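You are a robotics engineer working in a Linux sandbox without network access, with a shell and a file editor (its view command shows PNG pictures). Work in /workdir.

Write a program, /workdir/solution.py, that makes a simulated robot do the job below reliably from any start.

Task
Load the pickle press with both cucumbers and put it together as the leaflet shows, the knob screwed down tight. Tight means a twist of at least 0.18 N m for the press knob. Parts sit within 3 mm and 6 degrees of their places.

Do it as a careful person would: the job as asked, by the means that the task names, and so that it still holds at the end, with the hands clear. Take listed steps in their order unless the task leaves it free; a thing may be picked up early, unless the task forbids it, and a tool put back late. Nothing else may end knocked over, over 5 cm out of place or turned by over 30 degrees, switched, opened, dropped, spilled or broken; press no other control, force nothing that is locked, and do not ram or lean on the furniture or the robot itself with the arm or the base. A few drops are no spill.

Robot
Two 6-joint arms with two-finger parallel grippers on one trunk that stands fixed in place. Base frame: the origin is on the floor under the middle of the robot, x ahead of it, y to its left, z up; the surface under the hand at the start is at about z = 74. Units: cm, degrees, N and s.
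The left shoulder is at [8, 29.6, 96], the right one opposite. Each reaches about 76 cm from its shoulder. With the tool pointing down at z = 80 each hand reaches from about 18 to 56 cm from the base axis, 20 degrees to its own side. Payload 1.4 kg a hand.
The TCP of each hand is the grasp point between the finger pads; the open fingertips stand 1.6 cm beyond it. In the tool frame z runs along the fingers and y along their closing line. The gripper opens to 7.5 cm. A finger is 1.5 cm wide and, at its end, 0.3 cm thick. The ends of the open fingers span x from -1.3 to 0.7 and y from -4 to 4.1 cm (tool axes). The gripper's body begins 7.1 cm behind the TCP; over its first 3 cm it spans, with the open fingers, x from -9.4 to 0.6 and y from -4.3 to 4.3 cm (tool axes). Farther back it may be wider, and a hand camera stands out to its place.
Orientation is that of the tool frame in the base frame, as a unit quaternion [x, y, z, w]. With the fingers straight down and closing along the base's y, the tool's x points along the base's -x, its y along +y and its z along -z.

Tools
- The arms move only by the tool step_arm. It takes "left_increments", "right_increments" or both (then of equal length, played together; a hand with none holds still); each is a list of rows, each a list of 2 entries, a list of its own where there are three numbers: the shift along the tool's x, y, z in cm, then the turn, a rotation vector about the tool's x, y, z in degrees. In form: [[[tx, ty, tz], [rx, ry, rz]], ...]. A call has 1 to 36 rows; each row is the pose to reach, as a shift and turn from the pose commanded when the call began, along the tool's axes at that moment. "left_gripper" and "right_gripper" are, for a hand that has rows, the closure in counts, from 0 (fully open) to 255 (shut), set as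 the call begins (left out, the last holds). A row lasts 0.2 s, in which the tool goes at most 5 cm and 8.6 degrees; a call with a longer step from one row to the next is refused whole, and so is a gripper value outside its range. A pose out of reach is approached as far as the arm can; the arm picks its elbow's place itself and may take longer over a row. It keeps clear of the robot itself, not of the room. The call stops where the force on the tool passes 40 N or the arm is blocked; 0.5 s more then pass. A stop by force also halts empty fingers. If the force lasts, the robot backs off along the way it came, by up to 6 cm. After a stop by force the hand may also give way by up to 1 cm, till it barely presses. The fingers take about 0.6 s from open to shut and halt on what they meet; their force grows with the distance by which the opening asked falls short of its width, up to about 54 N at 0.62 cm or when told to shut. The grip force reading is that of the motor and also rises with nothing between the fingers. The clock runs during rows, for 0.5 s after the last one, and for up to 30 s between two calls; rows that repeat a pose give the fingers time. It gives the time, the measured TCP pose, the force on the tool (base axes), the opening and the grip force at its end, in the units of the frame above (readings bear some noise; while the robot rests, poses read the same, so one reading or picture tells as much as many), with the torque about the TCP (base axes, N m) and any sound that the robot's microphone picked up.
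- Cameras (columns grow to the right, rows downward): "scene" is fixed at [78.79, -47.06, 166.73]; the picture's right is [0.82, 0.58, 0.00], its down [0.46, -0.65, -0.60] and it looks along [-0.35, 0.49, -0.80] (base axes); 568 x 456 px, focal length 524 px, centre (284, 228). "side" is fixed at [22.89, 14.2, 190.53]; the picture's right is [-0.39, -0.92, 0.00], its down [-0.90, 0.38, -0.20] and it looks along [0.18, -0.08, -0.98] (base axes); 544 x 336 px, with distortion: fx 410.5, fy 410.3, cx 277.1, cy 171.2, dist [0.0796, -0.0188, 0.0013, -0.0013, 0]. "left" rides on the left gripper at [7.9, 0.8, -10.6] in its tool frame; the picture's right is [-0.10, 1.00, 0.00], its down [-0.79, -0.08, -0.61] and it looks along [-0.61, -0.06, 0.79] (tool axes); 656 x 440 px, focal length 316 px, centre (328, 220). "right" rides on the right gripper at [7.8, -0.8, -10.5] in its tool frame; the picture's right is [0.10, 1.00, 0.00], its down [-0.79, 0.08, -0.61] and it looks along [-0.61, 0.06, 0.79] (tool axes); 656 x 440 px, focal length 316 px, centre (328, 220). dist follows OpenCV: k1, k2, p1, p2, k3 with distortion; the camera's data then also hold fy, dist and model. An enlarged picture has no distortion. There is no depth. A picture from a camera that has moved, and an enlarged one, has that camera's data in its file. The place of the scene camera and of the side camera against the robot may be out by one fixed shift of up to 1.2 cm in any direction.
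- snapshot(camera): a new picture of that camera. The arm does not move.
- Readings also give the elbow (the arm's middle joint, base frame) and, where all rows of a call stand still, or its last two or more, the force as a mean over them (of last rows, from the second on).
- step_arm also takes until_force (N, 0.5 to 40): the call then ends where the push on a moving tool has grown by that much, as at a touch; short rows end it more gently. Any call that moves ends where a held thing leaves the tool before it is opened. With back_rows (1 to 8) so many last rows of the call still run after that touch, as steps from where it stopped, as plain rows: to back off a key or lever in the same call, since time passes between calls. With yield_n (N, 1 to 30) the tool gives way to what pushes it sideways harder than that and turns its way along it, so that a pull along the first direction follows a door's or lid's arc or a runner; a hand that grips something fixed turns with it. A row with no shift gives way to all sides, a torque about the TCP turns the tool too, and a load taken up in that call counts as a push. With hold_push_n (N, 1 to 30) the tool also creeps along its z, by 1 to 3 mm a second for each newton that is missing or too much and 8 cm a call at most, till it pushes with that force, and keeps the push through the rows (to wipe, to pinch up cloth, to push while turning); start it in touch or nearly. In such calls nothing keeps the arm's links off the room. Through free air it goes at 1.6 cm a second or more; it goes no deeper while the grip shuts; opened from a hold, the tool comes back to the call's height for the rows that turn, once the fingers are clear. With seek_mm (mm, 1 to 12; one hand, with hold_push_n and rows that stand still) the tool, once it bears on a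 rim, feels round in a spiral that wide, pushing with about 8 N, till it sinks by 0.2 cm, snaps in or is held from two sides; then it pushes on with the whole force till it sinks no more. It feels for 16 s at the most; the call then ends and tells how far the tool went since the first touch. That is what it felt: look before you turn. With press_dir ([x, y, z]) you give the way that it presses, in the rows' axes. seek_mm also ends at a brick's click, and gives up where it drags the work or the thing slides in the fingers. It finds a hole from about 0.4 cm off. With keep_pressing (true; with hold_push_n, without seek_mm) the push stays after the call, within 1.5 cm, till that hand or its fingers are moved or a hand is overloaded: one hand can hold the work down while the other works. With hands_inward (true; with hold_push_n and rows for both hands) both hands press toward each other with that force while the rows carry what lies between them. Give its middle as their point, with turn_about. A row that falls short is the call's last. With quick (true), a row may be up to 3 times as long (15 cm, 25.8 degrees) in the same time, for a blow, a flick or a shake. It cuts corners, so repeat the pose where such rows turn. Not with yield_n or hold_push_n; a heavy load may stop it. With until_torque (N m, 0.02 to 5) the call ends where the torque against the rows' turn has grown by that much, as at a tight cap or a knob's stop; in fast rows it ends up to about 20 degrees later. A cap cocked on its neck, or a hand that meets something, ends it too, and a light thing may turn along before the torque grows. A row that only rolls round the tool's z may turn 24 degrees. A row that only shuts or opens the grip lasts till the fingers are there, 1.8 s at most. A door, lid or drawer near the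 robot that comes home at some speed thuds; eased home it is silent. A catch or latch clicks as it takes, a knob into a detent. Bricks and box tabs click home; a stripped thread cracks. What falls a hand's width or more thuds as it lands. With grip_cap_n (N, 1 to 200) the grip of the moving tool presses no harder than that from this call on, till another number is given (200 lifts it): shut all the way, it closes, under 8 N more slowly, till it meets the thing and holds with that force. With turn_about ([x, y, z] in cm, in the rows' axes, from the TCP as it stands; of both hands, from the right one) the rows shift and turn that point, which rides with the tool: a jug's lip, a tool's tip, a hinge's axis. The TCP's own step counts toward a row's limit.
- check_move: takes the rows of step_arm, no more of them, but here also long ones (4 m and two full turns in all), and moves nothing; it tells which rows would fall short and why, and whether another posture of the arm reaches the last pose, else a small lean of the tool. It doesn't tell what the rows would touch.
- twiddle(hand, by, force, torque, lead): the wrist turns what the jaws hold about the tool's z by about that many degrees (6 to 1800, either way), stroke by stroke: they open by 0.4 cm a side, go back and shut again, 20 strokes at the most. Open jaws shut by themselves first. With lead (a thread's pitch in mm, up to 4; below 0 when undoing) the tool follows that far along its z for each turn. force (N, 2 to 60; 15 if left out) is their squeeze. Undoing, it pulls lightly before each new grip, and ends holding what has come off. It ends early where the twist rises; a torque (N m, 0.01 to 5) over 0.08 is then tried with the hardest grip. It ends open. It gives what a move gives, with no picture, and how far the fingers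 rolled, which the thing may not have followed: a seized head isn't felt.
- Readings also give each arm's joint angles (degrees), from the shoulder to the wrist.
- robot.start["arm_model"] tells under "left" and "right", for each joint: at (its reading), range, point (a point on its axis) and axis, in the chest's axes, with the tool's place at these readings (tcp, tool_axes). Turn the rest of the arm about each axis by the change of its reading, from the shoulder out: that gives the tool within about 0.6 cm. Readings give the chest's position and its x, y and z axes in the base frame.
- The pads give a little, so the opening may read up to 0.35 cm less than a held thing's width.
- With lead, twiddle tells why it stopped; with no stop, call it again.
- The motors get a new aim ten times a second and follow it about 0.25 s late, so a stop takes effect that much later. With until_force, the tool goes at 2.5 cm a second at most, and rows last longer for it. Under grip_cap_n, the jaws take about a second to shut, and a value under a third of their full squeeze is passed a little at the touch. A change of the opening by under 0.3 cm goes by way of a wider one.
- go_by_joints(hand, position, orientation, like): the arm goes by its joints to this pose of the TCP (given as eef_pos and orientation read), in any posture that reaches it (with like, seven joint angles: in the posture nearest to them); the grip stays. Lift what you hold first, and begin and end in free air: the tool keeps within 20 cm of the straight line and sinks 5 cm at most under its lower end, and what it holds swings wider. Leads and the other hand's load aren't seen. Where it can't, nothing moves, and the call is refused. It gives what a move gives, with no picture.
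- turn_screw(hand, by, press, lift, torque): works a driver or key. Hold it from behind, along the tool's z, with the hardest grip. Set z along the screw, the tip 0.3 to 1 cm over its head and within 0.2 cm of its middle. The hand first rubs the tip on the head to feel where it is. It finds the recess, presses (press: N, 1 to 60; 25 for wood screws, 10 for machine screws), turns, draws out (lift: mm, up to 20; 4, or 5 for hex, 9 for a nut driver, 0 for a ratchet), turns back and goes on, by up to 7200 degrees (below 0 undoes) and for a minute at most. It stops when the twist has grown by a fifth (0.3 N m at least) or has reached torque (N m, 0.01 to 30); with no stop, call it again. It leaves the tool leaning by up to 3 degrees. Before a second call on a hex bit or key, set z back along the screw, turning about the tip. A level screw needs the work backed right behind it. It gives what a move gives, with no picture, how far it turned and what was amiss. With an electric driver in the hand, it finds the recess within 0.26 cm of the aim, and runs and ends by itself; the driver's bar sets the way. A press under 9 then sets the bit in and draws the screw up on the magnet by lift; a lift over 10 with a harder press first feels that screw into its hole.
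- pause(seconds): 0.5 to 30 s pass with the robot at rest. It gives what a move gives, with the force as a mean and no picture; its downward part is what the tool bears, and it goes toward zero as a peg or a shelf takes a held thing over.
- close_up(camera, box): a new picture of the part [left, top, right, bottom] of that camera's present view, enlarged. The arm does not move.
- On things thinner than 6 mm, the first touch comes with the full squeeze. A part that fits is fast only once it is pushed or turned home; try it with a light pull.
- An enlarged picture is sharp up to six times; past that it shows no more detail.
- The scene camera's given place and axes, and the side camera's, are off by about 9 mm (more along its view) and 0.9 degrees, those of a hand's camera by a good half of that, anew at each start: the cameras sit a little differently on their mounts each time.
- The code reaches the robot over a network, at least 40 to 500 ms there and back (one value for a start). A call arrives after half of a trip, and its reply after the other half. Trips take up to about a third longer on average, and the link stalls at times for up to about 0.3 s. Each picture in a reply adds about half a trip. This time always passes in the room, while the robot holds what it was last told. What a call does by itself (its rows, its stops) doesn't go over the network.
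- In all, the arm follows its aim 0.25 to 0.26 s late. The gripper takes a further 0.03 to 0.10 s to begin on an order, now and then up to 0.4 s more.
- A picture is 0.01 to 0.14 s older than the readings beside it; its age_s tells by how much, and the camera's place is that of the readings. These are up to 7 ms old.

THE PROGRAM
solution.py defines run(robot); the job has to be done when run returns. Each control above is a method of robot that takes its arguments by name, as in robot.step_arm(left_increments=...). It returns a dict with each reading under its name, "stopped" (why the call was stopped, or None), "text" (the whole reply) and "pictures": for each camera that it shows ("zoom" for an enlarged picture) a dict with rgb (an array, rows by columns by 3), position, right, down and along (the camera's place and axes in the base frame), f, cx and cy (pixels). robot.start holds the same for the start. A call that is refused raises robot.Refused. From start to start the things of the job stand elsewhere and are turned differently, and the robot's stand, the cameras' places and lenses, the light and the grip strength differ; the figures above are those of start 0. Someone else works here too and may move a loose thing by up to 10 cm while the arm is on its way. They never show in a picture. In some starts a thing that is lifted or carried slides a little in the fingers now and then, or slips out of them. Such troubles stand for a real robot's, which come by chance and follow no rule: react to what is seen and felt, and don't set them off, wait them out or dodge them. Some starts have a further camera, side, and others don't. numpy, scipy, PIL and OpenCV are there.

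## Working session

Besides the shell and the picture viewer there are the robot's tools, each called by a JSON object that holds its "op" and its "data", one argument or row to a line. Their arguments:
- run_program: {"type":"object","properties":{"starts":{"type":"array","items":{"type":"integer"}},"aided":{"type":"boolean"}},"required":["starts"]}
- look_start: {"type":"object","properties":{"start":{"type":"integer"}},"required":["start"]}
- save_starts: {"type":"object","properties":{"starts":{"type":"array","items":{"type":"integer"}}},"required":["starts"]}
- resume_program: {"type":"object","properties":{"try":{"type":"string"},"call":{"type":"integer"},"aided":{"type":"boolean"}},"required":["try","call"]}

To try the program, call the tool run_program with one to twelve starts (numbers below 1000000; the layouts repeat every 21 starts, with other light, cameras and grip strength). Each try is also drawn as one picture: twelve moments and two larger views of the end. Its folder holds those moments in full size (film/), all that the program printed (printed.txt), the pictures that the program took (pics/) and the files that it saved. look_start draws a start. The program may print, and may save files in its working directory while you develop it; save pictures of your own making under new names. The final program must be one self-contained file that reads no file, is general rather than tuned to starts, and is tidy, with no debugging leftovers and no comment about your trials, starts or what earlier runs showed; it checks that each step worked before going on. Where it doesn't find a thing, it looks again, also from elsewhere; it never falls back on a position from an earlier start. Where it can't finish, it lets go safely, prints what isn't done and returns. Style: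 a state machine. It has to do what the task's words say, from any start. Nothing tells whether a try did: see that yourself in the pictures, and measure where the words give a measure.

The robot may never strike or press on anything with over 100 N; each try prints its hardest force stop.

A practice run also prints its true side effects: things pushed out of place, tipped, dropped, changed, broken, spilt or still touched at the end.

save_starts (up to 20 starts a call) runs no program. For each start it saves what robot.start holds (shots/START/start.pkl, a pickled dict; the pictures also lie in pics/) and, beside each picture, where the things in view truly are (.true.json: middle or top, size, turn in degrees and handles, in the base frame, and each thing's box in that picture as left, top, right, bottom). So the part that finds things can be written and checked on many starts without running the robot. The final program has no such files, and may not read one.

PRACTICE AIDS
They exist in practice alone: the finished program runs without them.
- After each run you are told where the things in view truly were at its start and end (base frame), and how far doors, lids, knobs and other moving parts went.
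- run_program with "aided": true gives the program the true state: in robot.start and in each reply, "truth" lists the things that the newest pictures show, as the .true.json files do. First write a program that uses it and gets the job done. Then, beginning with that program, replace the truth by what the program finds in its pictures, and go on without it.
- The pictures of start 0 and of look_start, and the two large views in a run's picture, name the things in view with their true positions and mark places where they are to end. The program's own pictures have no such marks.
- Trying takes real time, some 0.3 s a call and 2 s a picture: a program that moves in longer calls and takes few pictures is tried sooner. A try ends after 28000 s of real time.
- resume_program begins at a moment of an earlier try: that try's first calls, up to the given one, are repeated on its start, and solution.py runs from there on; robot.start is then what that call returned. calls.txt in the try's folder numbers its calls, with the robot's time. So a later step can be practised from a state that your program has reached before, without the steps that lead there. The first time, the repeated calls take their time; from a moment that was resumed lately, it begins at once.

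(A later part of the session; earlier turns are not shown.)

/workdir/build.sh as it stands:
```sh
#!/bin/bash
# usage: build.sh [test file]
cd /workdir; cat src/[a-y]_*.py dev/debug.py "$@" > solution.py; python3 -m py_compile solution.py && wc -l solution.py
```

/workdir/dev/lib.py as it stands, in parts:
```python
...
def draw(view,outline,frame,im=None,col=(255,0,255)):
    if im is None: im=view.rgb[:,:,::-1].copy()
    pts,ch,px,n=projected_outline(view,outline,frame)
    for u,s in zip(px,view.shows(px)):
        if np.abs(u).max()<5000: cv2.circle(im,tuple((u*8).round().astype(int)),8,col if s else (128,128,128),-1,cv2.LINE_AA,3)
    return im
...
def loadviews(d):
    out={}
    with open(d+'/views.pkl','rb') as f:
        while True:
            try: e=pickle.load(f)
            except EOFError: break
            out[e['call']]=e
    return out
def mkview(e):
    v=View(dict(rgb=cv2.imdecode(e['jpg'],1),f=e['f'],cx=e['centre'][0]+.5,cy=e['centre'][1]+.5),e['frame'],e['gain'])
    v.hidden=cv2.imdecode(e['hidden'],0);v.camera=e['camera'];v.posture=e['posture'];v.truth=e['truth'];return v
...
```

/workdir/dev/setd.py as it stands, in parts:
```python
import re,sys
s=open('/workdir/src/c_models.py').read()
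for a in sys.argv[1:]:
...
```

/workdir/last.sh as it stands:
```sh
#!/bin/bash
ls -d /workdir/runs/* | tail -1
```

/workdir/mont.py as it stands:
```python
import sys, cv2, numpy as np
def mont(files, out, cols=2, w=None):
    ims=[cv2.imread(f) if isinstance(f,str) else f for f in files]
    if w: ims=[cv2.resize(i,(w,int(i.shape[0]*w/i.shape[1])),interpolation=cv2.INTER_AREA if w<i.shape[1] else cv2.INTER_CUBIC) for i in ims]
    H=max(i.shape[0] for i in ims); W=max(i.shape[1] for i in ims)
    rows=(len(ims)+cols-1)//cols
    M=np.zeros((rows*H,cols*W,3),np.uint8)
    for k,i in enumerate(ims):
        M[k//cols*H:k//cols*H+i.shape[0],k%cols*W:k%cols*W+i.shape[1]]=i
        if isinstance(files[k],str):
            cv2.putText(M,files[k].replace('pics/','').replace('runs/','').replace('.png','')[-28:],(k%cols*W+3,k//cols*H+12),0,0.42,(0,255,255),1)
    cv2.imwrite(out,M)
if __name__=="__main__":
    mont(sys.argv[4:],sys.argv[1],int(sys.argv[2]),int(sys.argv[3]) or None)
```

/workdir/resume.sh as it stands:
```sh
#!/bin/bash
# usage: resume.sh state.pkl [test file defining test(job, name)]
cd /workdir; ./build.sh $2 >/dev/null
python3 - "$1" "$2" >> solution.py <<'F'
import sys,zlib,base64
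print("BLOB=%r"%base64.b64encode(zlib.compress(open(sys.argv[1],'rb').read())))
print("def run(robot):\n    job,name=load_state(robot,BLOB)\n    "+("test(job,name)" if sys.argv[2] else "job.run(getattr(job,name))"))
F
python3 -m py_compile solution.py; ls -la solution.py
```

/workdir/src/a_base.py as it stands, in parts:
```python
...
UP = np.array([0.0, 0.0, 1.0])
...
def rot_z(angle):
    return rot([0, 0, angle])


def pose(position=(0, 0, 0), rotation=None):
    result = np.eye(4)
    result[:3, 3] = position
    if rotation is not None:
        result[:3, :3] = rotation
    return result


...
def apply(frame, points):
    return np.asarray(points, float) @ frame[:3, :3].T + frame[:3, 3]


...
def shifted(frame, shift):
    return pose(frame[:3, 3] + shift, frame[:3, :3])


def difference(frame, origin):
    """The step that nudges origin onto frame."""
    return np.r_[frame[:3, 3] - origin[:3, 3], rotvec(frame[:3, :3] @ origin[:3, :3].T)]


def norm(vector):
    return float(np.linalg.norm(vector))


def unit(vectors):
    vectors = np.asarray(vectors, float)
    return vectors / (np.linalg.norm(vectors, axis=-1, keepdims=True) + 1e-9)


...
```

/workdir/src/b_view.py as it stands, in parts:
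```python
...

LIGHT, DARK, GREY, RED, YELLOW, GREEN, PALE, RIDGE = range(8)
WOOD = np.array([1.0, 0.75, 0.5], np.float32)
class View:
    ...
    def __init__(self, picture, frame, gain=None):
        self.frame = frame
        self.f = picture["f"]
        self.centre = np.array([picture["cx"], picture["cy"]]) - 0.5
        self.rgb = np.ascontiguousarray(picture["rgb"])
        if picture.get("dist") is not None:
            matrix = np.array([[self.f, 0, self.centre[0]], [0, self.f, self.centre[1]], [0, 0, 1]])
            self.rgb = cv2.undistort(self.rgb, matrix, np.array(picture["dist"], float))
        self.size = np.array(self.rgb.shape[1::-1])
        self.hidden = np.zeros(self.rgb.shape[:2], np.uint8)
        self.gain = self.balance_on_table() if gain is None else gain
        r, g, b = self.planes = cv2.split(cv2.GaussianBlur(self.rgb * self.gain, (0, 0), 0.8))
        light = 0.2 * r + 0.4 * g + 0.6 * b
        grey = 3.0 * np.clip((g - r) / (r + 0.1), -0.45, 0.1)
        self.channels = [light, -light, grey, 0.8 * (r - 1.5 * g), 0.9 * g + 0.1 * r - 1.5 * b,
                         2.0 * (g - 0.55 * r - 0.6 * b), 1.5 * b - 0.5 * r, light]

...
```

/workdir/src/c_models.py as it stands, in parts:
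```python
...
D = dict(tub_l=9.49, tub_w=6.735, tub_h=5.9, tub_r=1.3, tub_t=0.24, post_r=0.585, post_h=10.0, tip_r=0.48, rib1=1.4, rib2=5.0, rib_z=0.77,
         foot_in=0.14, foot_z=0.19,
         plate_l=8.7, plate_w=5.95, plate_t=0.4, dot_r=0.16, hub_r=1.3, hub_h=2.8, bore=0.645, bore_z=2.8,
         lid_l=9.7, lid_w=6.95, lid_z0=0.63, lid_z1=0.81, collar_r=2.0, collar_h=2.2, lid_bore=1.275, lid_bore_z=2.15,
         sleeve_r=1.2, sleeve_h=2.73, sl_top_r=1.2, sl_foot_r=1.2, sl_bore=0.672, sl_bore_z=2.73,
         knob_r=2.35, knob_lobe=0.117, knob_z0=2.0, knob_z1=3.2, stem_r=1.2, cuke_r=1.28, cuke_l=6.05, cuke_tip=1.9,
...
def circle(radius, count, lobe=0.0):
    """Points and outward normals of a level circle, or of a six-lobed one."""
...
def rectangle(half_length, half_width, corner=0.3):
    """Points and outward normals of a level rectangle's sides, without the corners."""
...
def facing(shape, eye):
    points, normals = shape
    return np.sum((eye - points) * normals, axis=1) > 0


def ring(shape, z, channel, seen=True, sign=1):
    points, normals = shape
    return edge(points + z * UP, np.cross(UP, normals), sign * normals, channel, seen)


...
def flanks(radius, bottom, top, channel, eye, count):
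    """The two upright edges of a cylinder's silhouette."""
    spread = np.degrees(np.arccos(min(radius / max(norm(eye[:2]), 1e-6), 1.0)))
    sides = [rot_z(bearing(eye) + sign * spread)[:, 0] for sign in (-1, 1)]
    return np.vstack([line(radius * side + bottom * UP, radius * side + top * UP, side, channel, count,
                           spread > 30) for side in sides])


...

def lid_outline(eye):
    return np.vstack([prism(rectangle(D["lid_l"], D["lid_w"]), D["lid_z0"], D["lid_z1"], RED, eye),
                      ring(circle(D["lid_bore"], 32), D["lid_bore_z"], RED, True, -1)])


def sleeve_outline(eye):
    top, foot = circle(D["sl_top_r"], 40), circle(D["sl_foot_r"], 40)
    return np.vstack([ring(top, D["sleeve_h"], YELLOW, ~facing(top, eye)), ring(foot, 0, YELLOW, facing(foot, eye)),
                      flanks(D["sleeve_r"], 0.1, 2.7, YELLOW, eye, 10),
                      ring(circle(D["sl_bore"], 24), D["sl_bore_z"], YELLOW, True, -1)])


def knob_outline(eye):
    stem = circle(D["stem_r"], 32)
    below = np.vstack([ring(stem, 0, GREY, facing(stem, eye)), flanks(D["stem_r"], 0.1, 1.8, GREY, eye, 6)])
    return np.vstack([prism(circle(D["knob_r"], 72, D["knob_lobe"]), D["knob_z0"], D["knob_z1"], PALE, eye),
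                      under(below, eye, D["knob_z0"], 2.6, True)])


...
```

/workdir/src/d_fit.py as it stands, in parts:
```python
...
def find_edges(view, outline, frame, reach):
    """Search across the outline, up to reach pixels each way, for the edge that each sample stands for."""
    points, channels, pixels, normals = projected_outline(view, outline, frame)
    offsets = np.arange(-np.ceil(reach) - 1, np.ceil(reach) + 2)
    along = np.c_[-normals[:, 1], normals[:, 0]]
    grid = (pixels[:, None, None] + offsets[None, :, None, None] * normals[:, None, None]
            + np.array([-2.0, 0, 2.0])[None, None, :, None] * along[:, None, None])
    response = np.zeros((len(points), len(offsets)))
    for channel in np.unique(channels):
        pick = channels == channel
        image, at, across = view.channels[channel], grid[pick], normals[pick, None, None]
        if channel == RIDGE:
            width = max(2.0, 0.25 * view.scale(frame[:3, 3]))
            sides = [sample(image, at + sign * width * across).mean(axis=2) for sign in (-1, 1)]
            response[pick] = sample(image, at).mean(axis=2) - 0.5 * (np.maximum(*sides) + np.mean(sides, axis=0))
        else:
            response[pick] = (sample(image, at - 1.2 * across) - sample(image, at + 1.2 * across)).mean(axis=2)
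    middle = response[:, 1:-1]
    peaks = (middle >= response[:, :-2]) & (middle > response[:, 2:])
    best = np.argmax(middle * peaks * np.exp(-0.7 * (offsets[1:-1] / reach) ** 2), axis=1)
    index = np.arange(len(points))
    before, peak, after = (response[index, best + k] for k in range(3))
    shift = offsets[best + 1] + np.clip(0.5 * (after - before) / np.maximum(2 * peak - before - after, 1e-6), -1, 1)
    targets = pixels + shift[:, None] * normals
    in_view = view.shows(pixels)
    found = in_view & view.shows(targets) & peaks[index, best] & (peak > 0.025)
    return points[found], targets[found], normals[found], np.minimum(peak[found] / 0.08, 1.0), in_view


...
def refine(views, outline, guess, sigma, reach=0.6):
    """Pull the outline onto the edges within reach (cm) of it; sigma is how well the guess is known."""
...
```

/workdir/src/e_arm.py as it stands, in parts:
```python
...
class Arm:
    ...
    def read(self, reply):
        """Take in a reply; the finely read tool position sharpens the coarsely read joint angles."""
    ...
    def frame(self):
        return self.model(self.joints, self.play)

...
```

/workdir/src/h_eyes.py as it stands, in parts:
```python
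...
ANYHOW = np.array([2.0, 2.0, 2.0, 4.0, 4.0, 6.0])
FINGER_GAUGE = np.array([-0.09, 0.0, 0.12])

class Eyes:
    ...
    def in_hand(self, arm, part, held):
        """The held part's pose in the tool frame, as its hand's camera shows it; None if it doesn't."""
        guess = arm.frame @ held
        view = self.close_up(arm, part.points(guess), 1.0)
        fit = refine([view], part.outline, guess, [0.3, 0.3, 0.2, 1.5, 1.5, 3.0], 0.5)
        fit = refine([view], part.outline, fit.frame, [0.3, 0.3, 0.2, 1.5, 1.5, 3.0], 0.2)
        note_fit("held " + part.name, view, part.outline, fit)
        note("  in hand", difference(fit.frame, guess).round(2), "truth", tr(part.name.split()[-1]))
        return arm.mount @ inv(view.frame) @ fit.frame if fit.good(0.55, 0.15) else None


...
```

View /workdir/tmp/m.png

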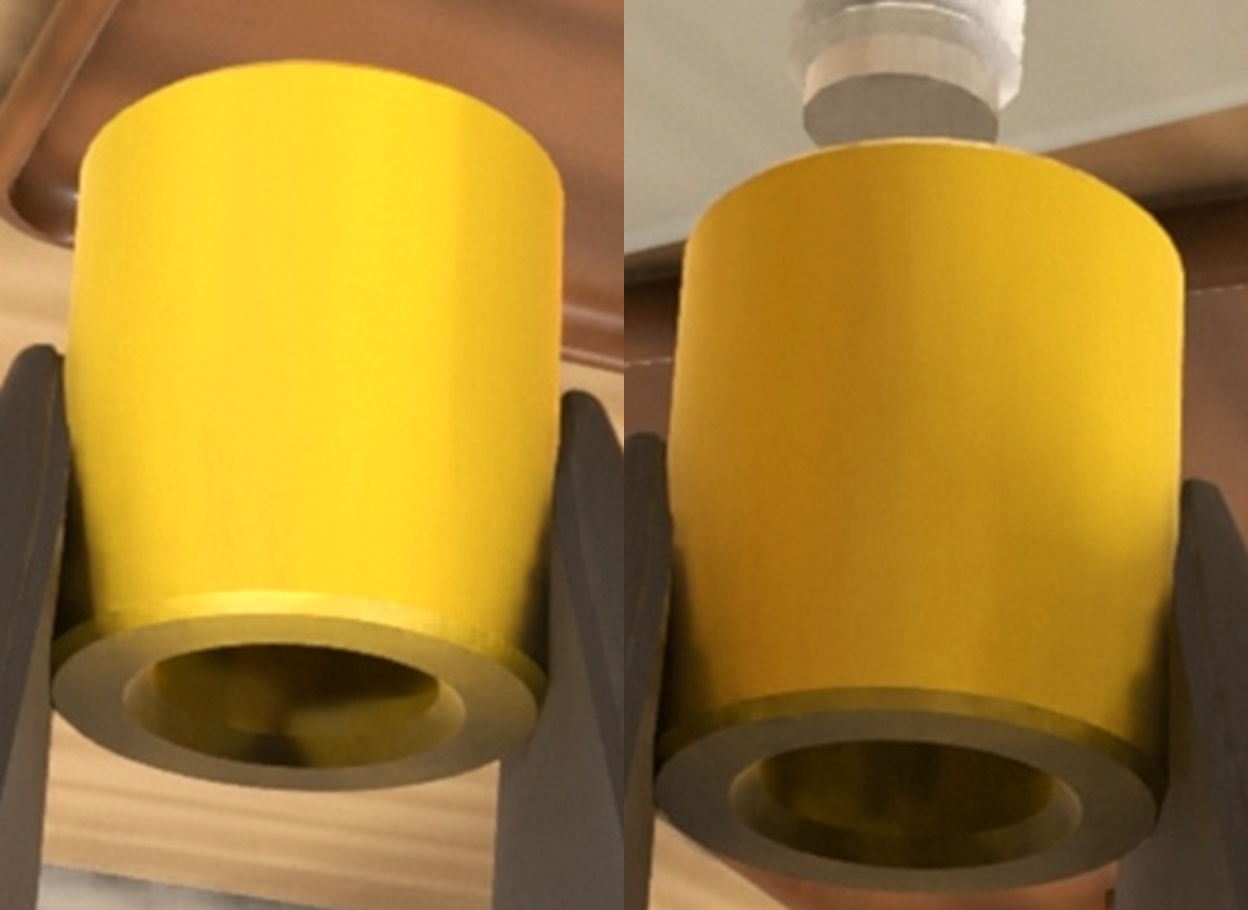

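```bash
cd /workdir && python3 - <<'E'
p='src/c_models.py'; s=open(p).read()
a=s.index("def sleeve_outline"); b=s.index("def knob_outline")
s=s[:a]+'''def bevelled(shape, z, bevel, way, channel, eye):
    """The silhouette at an upright prism's bevelled top (way 1) or foot (way -1)."""
    points, normals = shape
    on_end = facing((points + z * UP, normals + way * UP), eye) != (way > 0)
    points = points - bevel * np.where(on_end[:, None], normals, way * UP)
    return ring((points, normals), z, channel, facing(shape, eye) != (way > 0))


def sleeve_outline(eye):
    """Close to the hand, the sleeve's top mirrors it and shows no colour."""
    shape, far = circle(D["sleeve_r"], 40), norm(eye) > 16
    return np.vstack([bevelled(shape, 0, D["sl_bevel"], -1, YELLOW, eye),
                      bevelled(shape, D["sleeve_h"], D["sl_bevel"], 1, YELLOW if far else EITHER, eye),
                      flanks(D["sleeve_r"], 0.1, 2.7 if far else 1.3, YELLOW, eye, 10),
                      ring(circle(D["sl_bore"], 24), D["sl_bore_z"], YELLOW, far, -1)])


'''+s[b:]
s=s.replace("sleeve_h=2.73, sl_top_r=1.2, sl_foot_r=1.2, sl_bore=0.672, sl_bore_z=2.73","sleeve_h=2.8, sl_bevel=0.08, sl_bore=0.672, sl_bore_z=2.7")
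open(p,'w').write(s)
p='src/b_view.py'; s=open(p).read()
s=s.replace("PALE, RIDGE = range(8)","PALE, RIDGE, EITHER = range(9)").replace("1.5 * b - 0.5 * r, light]","1.5 * b - 0.5 * r, light, light]")
open(p,'w').write(s)
p='src/d_fit.py'; s=open(p).read()
s=s.replace('''    middle = response[:, 1:-1]
''','''    response[channels == EITHER] = np.abs(response[channels == EITHER])
    middle = response[:, 1:-1]
''')
open(p,'w').write(s)
E
cat > tmp/a.py <<'E'
exec(open('dev/lib.py').read())
import re
data=[]
for d in ('015_start0',):
    vs=loadviews('runs/'+d)
    for l in open(f'runs/{d}/notes.txt'):
        m=re.match(r'(\d+) \S+\s+fit (held )?sleeve \[(.*?)\] y(\S+)',l)
        if m:
            v=mkview(vs[int(m[1])]); p=np.array(m[3].split(),float)
            data.append((d,m[1],v,pose(p,rot_z(float(m[4]))),np.array(v.truth['sleeve']['centre']),bool(m[2])))
ims=[]
for d,k,v,fr,t,held in data:
    f=refine([v],sleeve_outline,fr,[1,1,.5,2,2,3],0.4)
    f=refine([v],sleeve_outline,f.frame,[1,1,.5,2,2,3],0.2)
    print(k,(apply(f.frame,1.4*UP)-t).round(2),np.degrees(f.frame[:2,2]).round(1),round(f.match,2),f.spread.round(2))
    ims.append(draw(v,sleeve_outline,f.frame)[:,170:490])
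cv2.imwrite('tmp/m.png',np.hstack(ims))
E
./py tmp/a.py
```

```text
134 [-0.39  0.2  -0.07] [0. 0.] 0.88 [0.06 0.02 0.05 0.36 0.52 3.  ]
136 [-0.36  0.18  0.02] [0.6 0.2] 0.87 [0.06 0.02 0.04 0.4  0.52 2.65]
143 [ 0.13  0.39 -0.38] [-4.2 -0.2] 0.64 [0.06 0.02 0.03 0.63 0.6  2.98]
145 [-0.31  0.51 -0.3 ] [-0.9 -2.8] 0.63 [0.04 0.06 0.03 0.67 0.87 2.99]
148 [-0.28  0.44 -0.36] [-2.2 -1.9] 0.66 [0.04 0.06 0.03 0.72 0.77 2.99]
```

View /workdir/tmp/m.png

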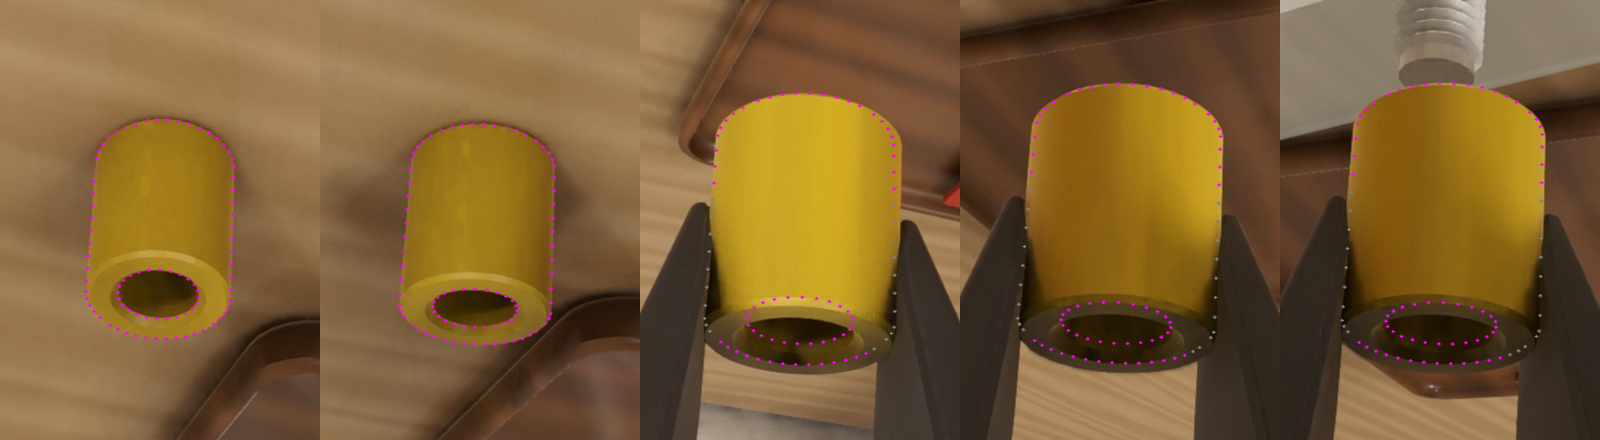

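```bash
cd /workdir && sed -i 's/norm(eye) > 16$/norm(eye) > 21/' src/c_models.py && ./py tmp/a.py
```

```text
134 [-0.39  0.2  -0.07] [0. 0.] 0.88 [0.06 0.02 0.05 0.36 0.52 3.  ]
136 [-0.35  0.19  0.02] [-1. -0.] 0.9 [0.07 0.03 0.04 0.68 1.45 3.  ]
143 [-0.41  0.23 -0.01] [-1.1 -0.5] 1.0 [0.07 0.03 0.03 1.1  1.17 3.  ]
145 [-0.53  0.14 -0.04] [-1.7 -3.1] 1.0 [0.04 0.07 0.03 1.25 1.1  2.99]
148 [-0.35  0.31 -0.27] [-0.   1.3] 0.87 [0.05 0.08 0.04 1.03 1.   3.  ]
```

View /workdir/tmp/m.png

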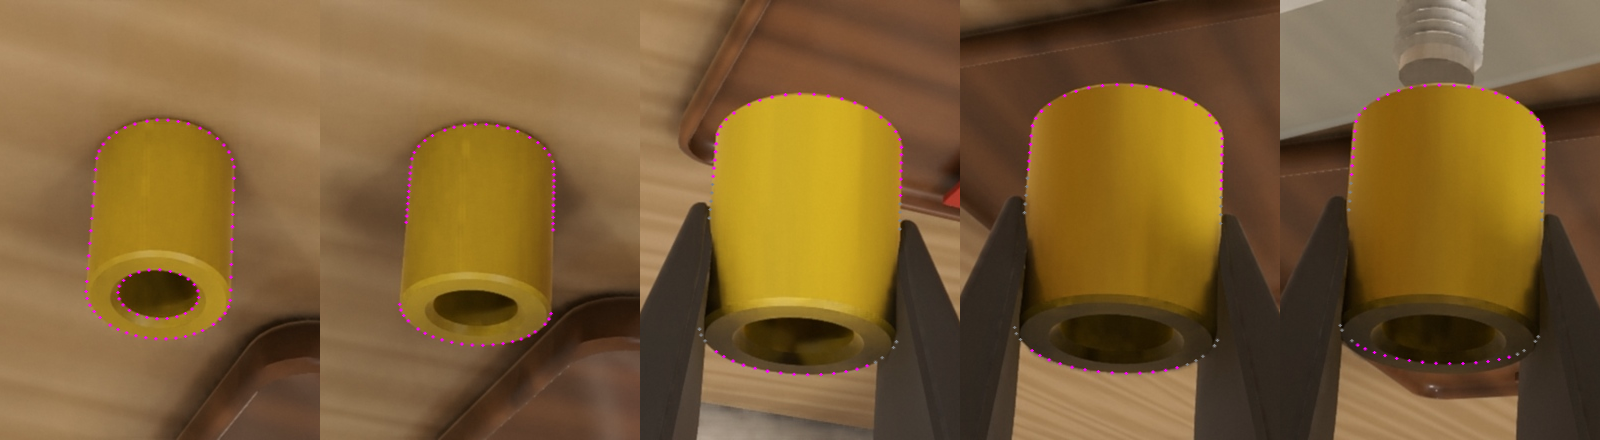

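```bash
cd /workdir && python3 - <<'E'
p='src/h_eyes.py'; s=open(p).read()
s=s.replace('''        fit = refine([view], part.outline, guess, [0.3, 0.3, 0.2, 1.5, 1.5, 3.0], 0.5)
        fit = refine([view], part.outline, fit.frame, [0.3, 0.3, 0.2, 1.5, 1.5, 3.0], 0.2)
''','''        rough = refine([view], part.outline, guess, IN_HAND, 0.5).frame
        starts = [guess] + [shifted(rough, depth * unit(rough[:3, 3] - view.eye)) for depth in (0, -0.3, 0.3)]
        fit = max((refine([view], part.outline, start, IN_HAND, 0.15) for start in starts), key=lambda fit: fit.match)
''')
s=s.replace("FINGER_GAUGE =","IN_HAND = np.array([0.3, 0.3, 0.3, 1.5, 1.5, 3.0])\nFINGER_GAUGE =")
open(p,'w').write(s)
E
ls runs/015_start0/s01[234]*; ./resume.sh runs/015_start0/s0130_approach.pkl
```

```text
runs/015_start0/s0126_check.pkl
runs/015_start0/s0130_approach.pkl
runs/015_start0/s0130_choose_step.pkl
runs/015_start0/s0136_grasp.pkl
runs/015_start0/s0143_mount.pkl
-rw-r--r-- 1 agent agent 107946 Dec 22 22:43 solution.py
```

{"op": "resume_program", "data": {
  "try": "runs/015_start0",
  "call": 130,
  "aided": true
}}

```text
start 0: the program ran to its end; ended at 377 s after 58 calls; force stops 0; side effects: pickle lid is still touched; picture: runs/016_start0/film.png
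truly, at the start (base frame, cm): pickle tub middle [38.6, 17.5, 79.0], turned -178.0 degrees; cucumber middle [53.3, 56.6, 75.7], turned -7.0 degrees; cucumber middle [51.4, 51.1, 75.7], turned -7.0 degrees; press plate middle [50.8, 41.1, 75.8], turned -7.0 degrees; press sleeve middle [40.8, -20.5, 75.4], turned -26.0 degrees; press lid middle [54.5, -0.1, 75.5], turned 0.0 degrees; press knob middle [58.2, -26.1, 75.6], turned 114.0 degrees; cucumber tray middle [51.5, 47.0, 74.6], turned -97.0 degrees
truly, at the end (base frame, cm): pickle tub middle [38.6, 17.4, 79.0], turned -178.0 degrees; cucumber middle [38.6, 13.6, 75.7], turned 2.0 degrees; cucumber middle [38.4, 20.7, 75.7], turned 1.0 degrees; press plate middle [38.5, 17.4, 78.3], turned 0.0 degrees; press sleeve middle [38.6, 17.3, 81.2], turned 14.0 degrees; press lid middle [38.8, 17.8, 82.8], turned 2.0 degrees; press knob middle [58.2, -26.1, 75.6], turned 114.0 degrees; oak tray middle [54.5, -4.7, 74.6], turned -90.0 degrees; cucumber tray middle [51.5, 47.0, 74.6], turned -97.0 degrees; pickle press leaflet middle [79.5, 22.6, 87.3], turned -89.0 degrees
trouble: step_arm was refused: row 1 steps farther than a row can; nothing moved
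```

```bash
cd /workdir && grep -v "learn\|  sight" $(./last.sh)/notes.txt | cut -c1-200 | tail -90
```

```text
130 0s STATE approach sleeve left
130 0s   plan right tilt 30 [1.  0.  2.5] False
134 270s   fit sleeve [ 40.38 -20.29  73.96] y-5.1 l0.1 m0.91 v1.00 [0.06 0.02 0.05 0.28 0.36 4.93]
136 275s   fit sleeve [ 40.43 -20.32  74.01] y-4.9 l0.1 m0.89 v1.00 [0.06 0.02 0.04 0.36 0.47 5.  ]
136 275s STATE grasp sleeve right
139 280s   grasp miss [0.02 0.05 0.04]
140 283s   gripped 2.26 26.5
143 287s   fit held sleeve [ 40.58 -20.42  88.38] y-5.0 l0.3 m1.00 v0.77 [0.06 0.02 0.03 0.95 1.   3.  ]
143 287s   in hand [ 0.05  0.01  0.01  0.2  -0.16 -0.  ] truth [([41.0, -20.6, 89.8], -27.0, 0, 88.4)]
143 287s STATE mount sleeve right
145 292s   fit held sleeve [37.75 17.68 88.91] y36.0 l0.7 m1.00 v0.77 [0.03 0.06 0.03 1.03 0.93 3.  ]
145 292s   in hand [-0.13 -0.09 -0.07 -0.08  0.04  0.  ] truth [([38.3, 17.5, 90.3], 14.0, 1, 88.9)]
146 292s   fit tub [37.96 17.55 73.99] y1.8 l0.2 m0.84 v0.65 [0.02 0.03 0.03 0.16 0.12 0.16]
148 296s   fit held sleeve [38.   17.61 84.07] y35.6 l3.7 m0.89 v0.77 [0.04 0.07 0.04 0.98 0.95 2.98]
148 296s   in hand [ 0.05  0.11 -0.23 -3.37  1.92  0.  ] truth [([38.3, 17.4, 85.7], 14.0, 0, 84.3)]
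148 296s    trim [-0.05 -0.06 -0.07 -0.03] [ 0.14 -0.02  0.04]
149 298s    trim [-0.12 -0.22 -0.02 -0.15] [0.59 0.11 0.11]
150 300s    trim [ 0.03 -0.05  0.06 -0.18] [0.09 0.17 0.11]
151 302s    trim [-0.03 -0.01  0.07 -0.09] [ 0.09 -0.01  0.11]
151 302s   over post [0.03 0.01 9.93] y33.9 l3.9 ['[ 0.4   0.09 10.  ] y-168.0 l0.0 t0'] [([38.6, 17.4, 79.0], -178.0, 0, 74.0)]
152 304s   dipped [0.01 0.02 9.87] y33.9 l3.9 ['[ 0.4   0.09 10.  ] y-168.0 l0.0 t0'] [([38.6, 17.4, 79.0], -178.0, 0, 74.0)]
153 307s   entered [0.19 0.1  9.01] y33.8 l3.4 ['[ 0.2  -0.01  9.2 ] y-168.0 l0.0 t0'] [([38.6, 17.4, 79.0], -178.0, 0, 74.0)]
154 310s   lowered [0.26 0.16 5.91] y33.8 l3.3 ['[0.  0.  6.1] y-168.0 l0.0 t0'] [([38.5, 17.4, 79.0], -178.0, 0, 74.0)]
154 310s   before release [38.2  17.72 79.91] y35.7 l3.3 [([38.5, 17.4, 81.5], 14.0, 0, 80.1)] tub [([38.5, 17.4, 79.0], -178.0, 0, 74.0)]
158 316s STATE check sleeve right
160 318s   fit tub [37.93 17.44 74.17] y1.8 l0.3 m0.81 v0.98 [0.03 0.03 0.03 0.12 0.13 0.12]
161 318s   fit sleeve [37.97 17.59 79.71] y1.8 l0.2 m0.82 v1.00 [0.04 0.06 0.08 0.34 0.31 5.  ]
161 318s   CHECK sleeve [0.03 0.12 5.57] y0.0 l0.0 ['[0.  0.  5.7] y-168.0 l0.0 t0']
161 318s STATE choose_step sleeve right
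161 318s STATE approach lid right
161 318s   plan left tilt 25 [0.8 0.  2.5] False
165 333s   fit lid [53.95  0.05 74.36] y0.1 l0.1 m0.92 v0.83 [0.02 0.01 0.02 0.16 0.13 0.13]
167 336s   fit lid [53.99  0.01 74.43] y0.0 l0.3 m0.91 v0.82 [0.01 0.01 0.02 0.16 0.12 0.12]
167 336s STATE grasp lid left
170 340s   grasp miss [ 0.09 -0.09  0.01]
171 343s   gripped 3.9 41.4
174 347s   fit held lid [53.24  0.56 86.81] y0.1 l0.4 m0.66 v0.76 [0.01 0.01 0.02 0.19 0.13 0.14]
174 347s   in hand [ 0.02 -0.02 -0.02 -0.6   0.02  0.08] truth [([53.6, 0.4, 87.8], 0.0, 1, 86.6)]
174 347s STATE mount lid left
176 352s   fit held lid [37.68 17.48 87.06] y1.7 l0.8 m0.74 v0.76 [0.01 0.01 0.02 0.16 0.11 0.11]
176 352s   in hand [-0.03  0.02  0.01  0.29 -0.09  0.01] truth [([38.3, 17.3, 88.2], 2.0, 1, 86.9)]
178 358s   fit watched lid [37.42 16.59 87.01] y2.6 l1.9 m0.80 v0.65 [0.06 0.14 0.04 0.13 0.1  0.22]
178 358s   fit watched tub [37.93 17.57 73.88] y1.7 l0.1 m0.69 v0.92 [0.03 0.05 0.03 0.09 0.09 0.16]
178 358s   watch: offset [ 0.22  0.91  0.01 -0.93 -0.42 -0.85] tub moved [ 0.22  1.01 -0.25  0.13 -0.02 -0.96] truth [([38.2, 17.3, 88.1], 2.0, 1, 86.8)] [([38.5, 17.4, 79.0], -178.0, 0, 74.0)]
180 361s   fit watched lid [38.05 17.63 84.58] y1.1 l0.7 m0.90 v0.65 [0.05 0.1  0.04 0.11 0.1  0.18]
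180 361s   fit watched tub [37.96 17.63 73.85] y1.8 l0.2 m0.83 v0.53 [0.03 0.05 0.03 0.12 0.09 0.16]
180 361s   watch: offset [ 0.16  0.67  0.01 -0.74 -0.33 -0.59] tub moved [-0.04 -0.18 -0.03  0.15 -0.04  0.3 ] truth [([38.8, 18.1, 85.7], 0.0, 1, 84.5)] [([38.5, 17.4, 79.0], -178.0, 0, 74.0)]
180 361s    trim [-0.09 -0.   -0.74  0.62] [-0.46  0.11  0.64]
181 363s    trim [-0.1   0.09 -0.77  0.22] [-0.35  0.2   0.14]
182 365s    trim [-0.29  0.16 -0.82  0.32] [0.08 0.24 0.23]
183 367s    trim [-0.29  0.11 -0.83  0.27] [0.05 0.12 0.24]
183 367s   over post [ 0.29 -0.12 10.83] y-0.3 l1.1 ['[-0.52 -0.68 10.5 ] y179.0 l0.0 t1'] [([38.5, 17.4, 79.0], -178.0, 0, 74.0)]
184 370s   dipped [-0.15  0.04  9.52] y-0.3 l1.2 ['[-0.13 -0.8   9.1 ] y179.0 l0.0 t1'] [([38.5, 17.4, 79.0], -178.0, 0, 74.0)]
185 371s   entered [-0.16  0.03  8.72] y-0.3 l1.2 ['[-0.13 -0.8   8.3 ] y179.0 l0.0 t1'] [([38.5, 17.4, 79.0], -178.0, 0, 74.0)]
186 374s   lowered [ 0.21 -0.23  7.76] y-0.3 l0.5 ['[-0.32 -0.59  7.6 ] y179.0 l0.0 t2'] [([38.6, 17.4, 79.0], -178.0, 0, 74.0)]
186 374s   before release [38.33 18.07 81.61] y0.8 l0.5 [([38.9, 18.0, 83.0], 1.0, 2, 81.6)] tub [([38.6, 17.4, 79.0], -178.0, 0, 74.0)]
188 377s TROUBLE step_arm was refused: row 1 steps farther than a row can; nothing moved
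```

```bash
cd /workdir && ./py mont.py tmp/m.png 2 656 runs/016_start0/v0148*.jpg runs/016_start0/v0176*.jpg runs/016_start0/v0178*.jpg runs/016_start0/v0180*.jpg
```

```text
(no output)
```

View /workdir/tmp/m.png

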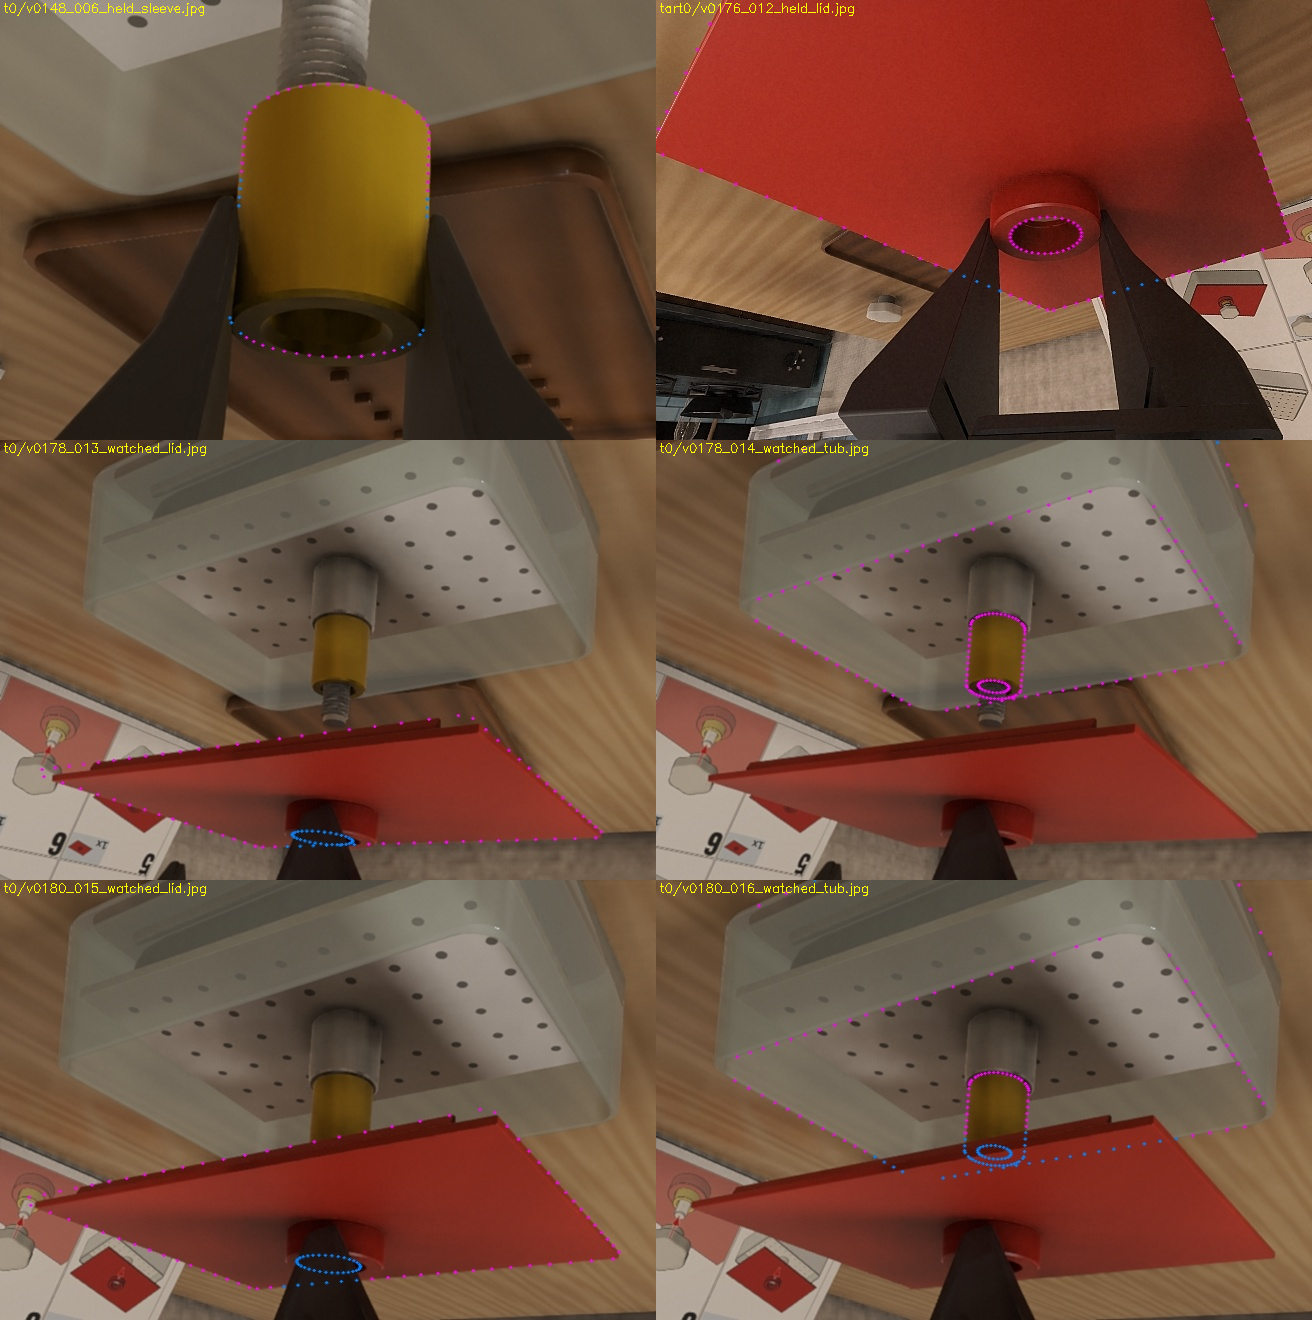

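```bash
cd /workdir && python3 - <<'E'
p='src/c_models.py'; s=open(p).read()
a=s.index("def lid_outline"); b=s.index("def bevelled")
s=s[:a]+'''def lid_outline(eye):
    """Seen from low down, the lip under the lid's near edges stands out below them."""
    points, normals = shape = rectangle(D["lid_l"], D["lid_w"])
    near = facing(shape, eye)
    low = facing((points + D["lid_z0"] * UP, normals * D["lid_z0"] - UP * D["lip_in"]), eye)
    lip = rectangle(D["lid_l"] - D["lip_in"], D["lid_w"] - D["lip_in"], D["lip_end"])
    return np.vstack([ring(shape, D["lid_z1"], RED, ~near), ring(shape, D["lid_z0"], RED, near & ~low),
                      ring(lip, 0, RED, low), ring(circle(D["lid_bore"], 32), D["lid_bore_z"], RED, True, -1)])


'''+s[b:]
s=s.replace("lid_z0=0.63,","lip_in=0.55, lip_end=1.5, lid_z0=0.63,")
open(p,'w').write(s)
E
cat > tmp/a.py <<'E'
exec(open('dev/lib.py').read())
vs=loadviews('runs/016_start0')
ims=[]
for lip in (0.45,0.55,0.65):
  D['lip_in']=lip
  for k,fr in ((178,pose([37.64,17.5,87.02],rot_z(1.7))),(180,pose([38.21,18.3,84.59],rot_z(0.5))),(165,pose([53.95,.05,74.36],rot_z(0.1))),(167,pose([53.99,.01,74.43],rot_z(0.)))):
    v=mkview(vs[k])
    f=refine([v],lid_outline,fr,[1,1,.5,2,2,3],0.4)
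    f=refine([v],lid_outline,f.frame,[1,1,.5,2,2,3],0.2)
    print(lip,k,difference(f.frame,fr).round(2),round(f.match,2),f.spread.round(2))
    if lip==.55: ims.append(draw(v,lid_outline,f.frame))
cv2.imwrite('tmp/m.png',np.vstack([np.hstack(ims[:2]),np.hstack(ims[2:])]))
E
./py tmp/a.py
```

```text
0.45 178 [ 0.29  0.41 -0.19  0.89  0.71  0.08] 0.85 [0.06 0.13 0.04 0.13 0.1  0.25]
0.45 180 [ 0.1   0.25 -0.17 -0.11 -0.67 -0.06] 0.97 [0.05 0.09 0.04 0.11 0.1  0.2 ]
0.45 165 [ 0.   -0.02 -0.05 -0.2  -0.11  0.08] 0.91 [0.02 0.01 0.03 0.17 0.14 0.14]
0.45 167 [ 0.01 -0.02 -0.06 -0.59 -0.1  -0.07] 0.81 [0.01 0.01 0.02 0.19 0.14 0.12]
0.55 178 [ 0.15  0.2  -0.15  0.91  0.73  0.1 ] 0.86 [0.06 0.12 0.04 0.12 0.1  0.25]
0.55 180 [-0.01  0.07 -0.13 -0.06 -0.65 -0.03] 0.97 [0.05 0.09 0.03 0.11 0.09 0.16]
0.55 165 [ 0.   -0.02 -0.05 -0.2  -0.11  0.08] 0.91 [0.02 0.01 0.03 0.17 0.14 0.14]
0.55 167 [ 0.01 -0.02 -0.06 -0.59 -0.1  -0.07] 0.81 [0.01 0.01 0.02 0.19 0.14 0.12]
0.65 178 [ 0.01  0.   -0.11  0.92  0.74  0.12] 0.86 [0.06 0.12 0.04 0.12 0.1  0.25]
0.65 180 [-0.03 -0.03 -0.11  0.05 -0.6   0.09] 1.0 [0.05 0.09 0.03 0.11 0.09 0.16]
0.65 165 [ 0.   -0.02 -0.05 -0.2  -0.11  0.08] 0.91 [0.02 0.01 0.03 0.17 0.14 0.14]
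0.65 167 [ 0.01 -0.02 -0.06 -0.59 -0.1  -0.07] 0.81 [0.01 0.01 0.02 0.19 0.14 0.12]
```

View /workdir/tmp/m.png

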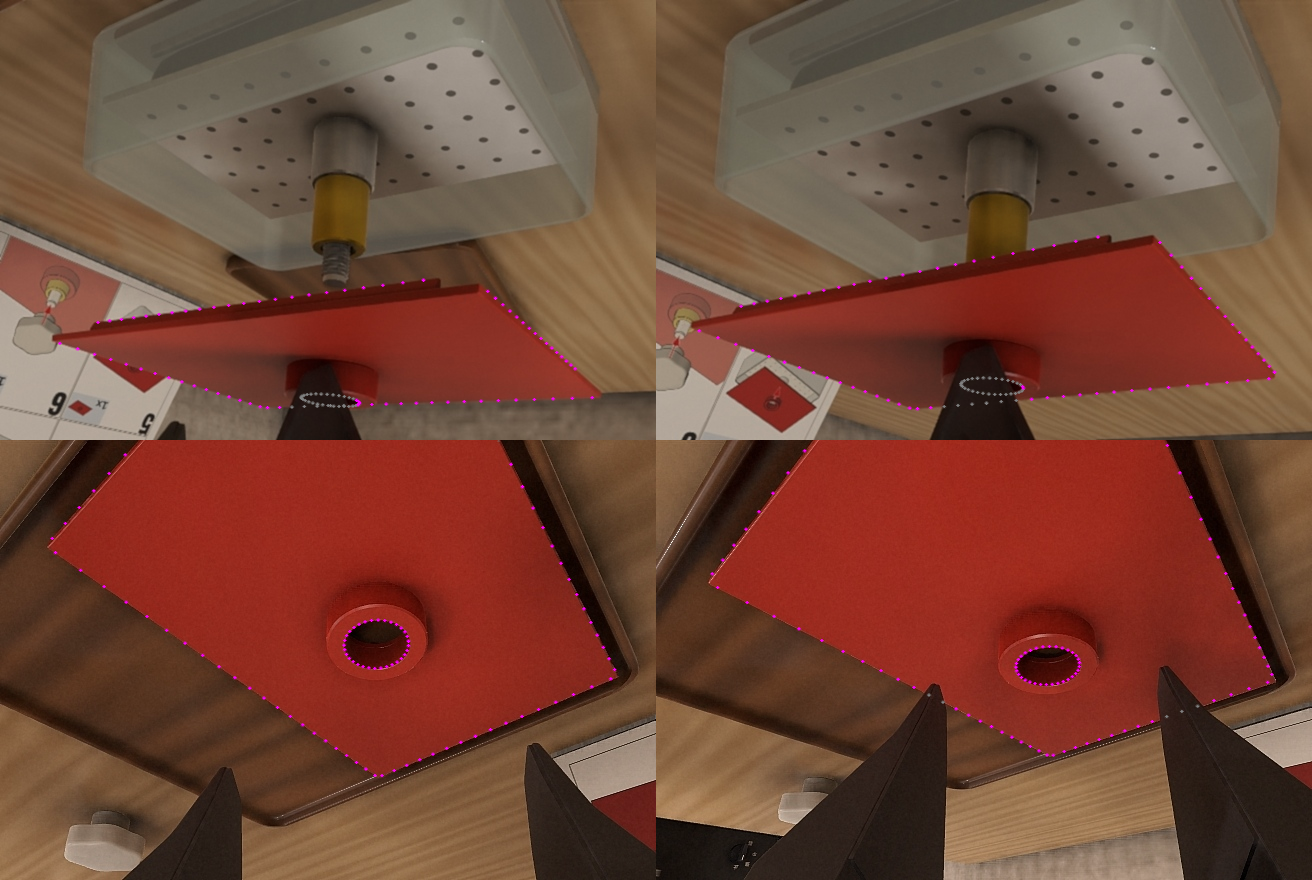

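```bash
cd /workdir && cat > tmp/a.py <<'E'
exec(open('dev/lib.py').read())
vs=loadviews('runs/016_start0')
v=mkview(vs[167]); a=cv2.resize(v.rgb[0:200,0:200,::-1],None,fx=3,fy=3,interpolation=cv2.INTER_CUBIC)
v=mkview(vs[176]); b=cv2.resize(v.rgb[0:200,0:200,::-1],None,fx=3,fy=3,interpolation=cv2.INTER_CUBIC)
cv2.imwrite('tmp/m.png',np.hstack([a,b]))
for lip in (0.55,0.65,0.75,0.9,5):
  D['lip_in']=lip
  for k,fr in ((176,pose([37.68,17.48,87.06],rot_z(1.7))),(174,pose([53.24,.56,86.81],rot_z(0.1))),(165,pose([53.95,.05,74.36],rot_z(0.1))),(167,pose([53.99,.01,74.43],rot_z(0.)))):
    v=mkview(vs[k])
    f=refine([v],lid_outline,fr,[1,1,.5,2,2,3],0.4)
    f=refine([v],lid_outline,f.frame,[1,1,.5,2,2,3],0.2)
    print(lip,k,difference(f.frame,fr).round(2),round(f.match,2),f.spread.round(2))
E
./py tmp/a.py
```

```text
0.55 176 [ 0.   -0.    0.01  0.68  0.63 -0.05] 0.65 [0.01 0.01 0.02 0.17 0.12 0.12]
0.55 174 [ 0.    0.01  0.   -0.14  0.34 -0.02] 0.64 [0.01 0.01 0.02 0.19 0.12 0.14]
0.55 165 [ 0.   -0.02 -0.05 -0.2  -0.11  0.08] 0.91 [0.02 0.01 0.03 0.17 0.14 0.14]
0.55 167 [ 0.01 -0.02 -0.06 -0.59 -0.1  -0.07] 0.81 [0.01 0.01 0.02 0.19 0.14 0.12]
0.65 176 [ 0.   -0.    0.01  0.68  0.63 -0.05] 0.65 [0.01 0.01 0.02 0.17 0.12 0.12]
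0.65 174 [ 0.    0.01  0.   -0.14  0.34 -0.02] 0.64 [0.01 0.01 0.02 0.19 0.12 0.14]
0.65 165 [ 0.   -0.02 -0.05 -0.2  -0.11  0.08] 0.91 [0.02 0.01 0.03 0.17 0.14 0.14]
0.65 167 [ 0.01 -0.02 -0.06 -0.59 -0.1  -0.07] 0.81 [0.01 0.01 0.02 0.19 0.14 0.12]
0.75 176 [ 0.   -0.    0.01  0.68  0.63 -0.05] 0.65 [0.01 0.01 0.02 0.17 0.12 0.12]
0.75 174 [ 0.    0.01  0.   -0.14  0.34 -0.02] 0.64 [0.01 0.01 0.02 0.19 0.12 0.14]
0.75 165 [ 0.   -0.02 -0.05 -0.2  -0.11  0.08] 0.91 [0.02 0.01 0.03 0.17 0.14 0.14]
0.75 167 [ 0.01 -0.02 -0.06 -0.59 -0.1  -0.07] 0.81 [0.01 0.01 0.02 0.19 0.14 0.12]
0.9 176 [ 0.   -0.    0.01  0.68  0.63 -0.05] 0.65 [0.01 0.01 0.02 0.17 0.12 0.12]
0.9 174 [ 0.    0.01  0.   -0.14  0.34 -0.02] 0.64 [0.01 0.01 0.02 0.19 0.12 0.14]
0.9 165 [ 0.   -0.02 -0.05 -0.2  -0.11  0.08] 0.91 [0.02 0.01 0.03 0.17 0.14 0.14]
0.9 167 [ 0.01 -0.02 -0.06 -0.59 -0.1  -0.07] 0.81 [0.01 0.01 0.02 0.19 0.14 0.12]
5 176 [ 0.   -0.    0.01  0.68  0.63 -0.05] 0.65 [0.01 0.01 0.02 0.17 0.12 0.12]
5 174 [ 0.    0.01  0.   -0.14  0.34 -0.02] 0.64 [0.01 0.01 0.02 0.19 0.12 0.14]
5 165 [ 0.   -0.02 -0.05 -0.2  -0.11  0.08] 0.91 [0.02 0.01 0.03 0.17 0.14 0.14]
5 167 [ 0.01 -0.02 -0.06 -0.59 -0.1  -0.07] 0.81 [0.01 0.01 0.02 0.19 0.14 0.12]
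```

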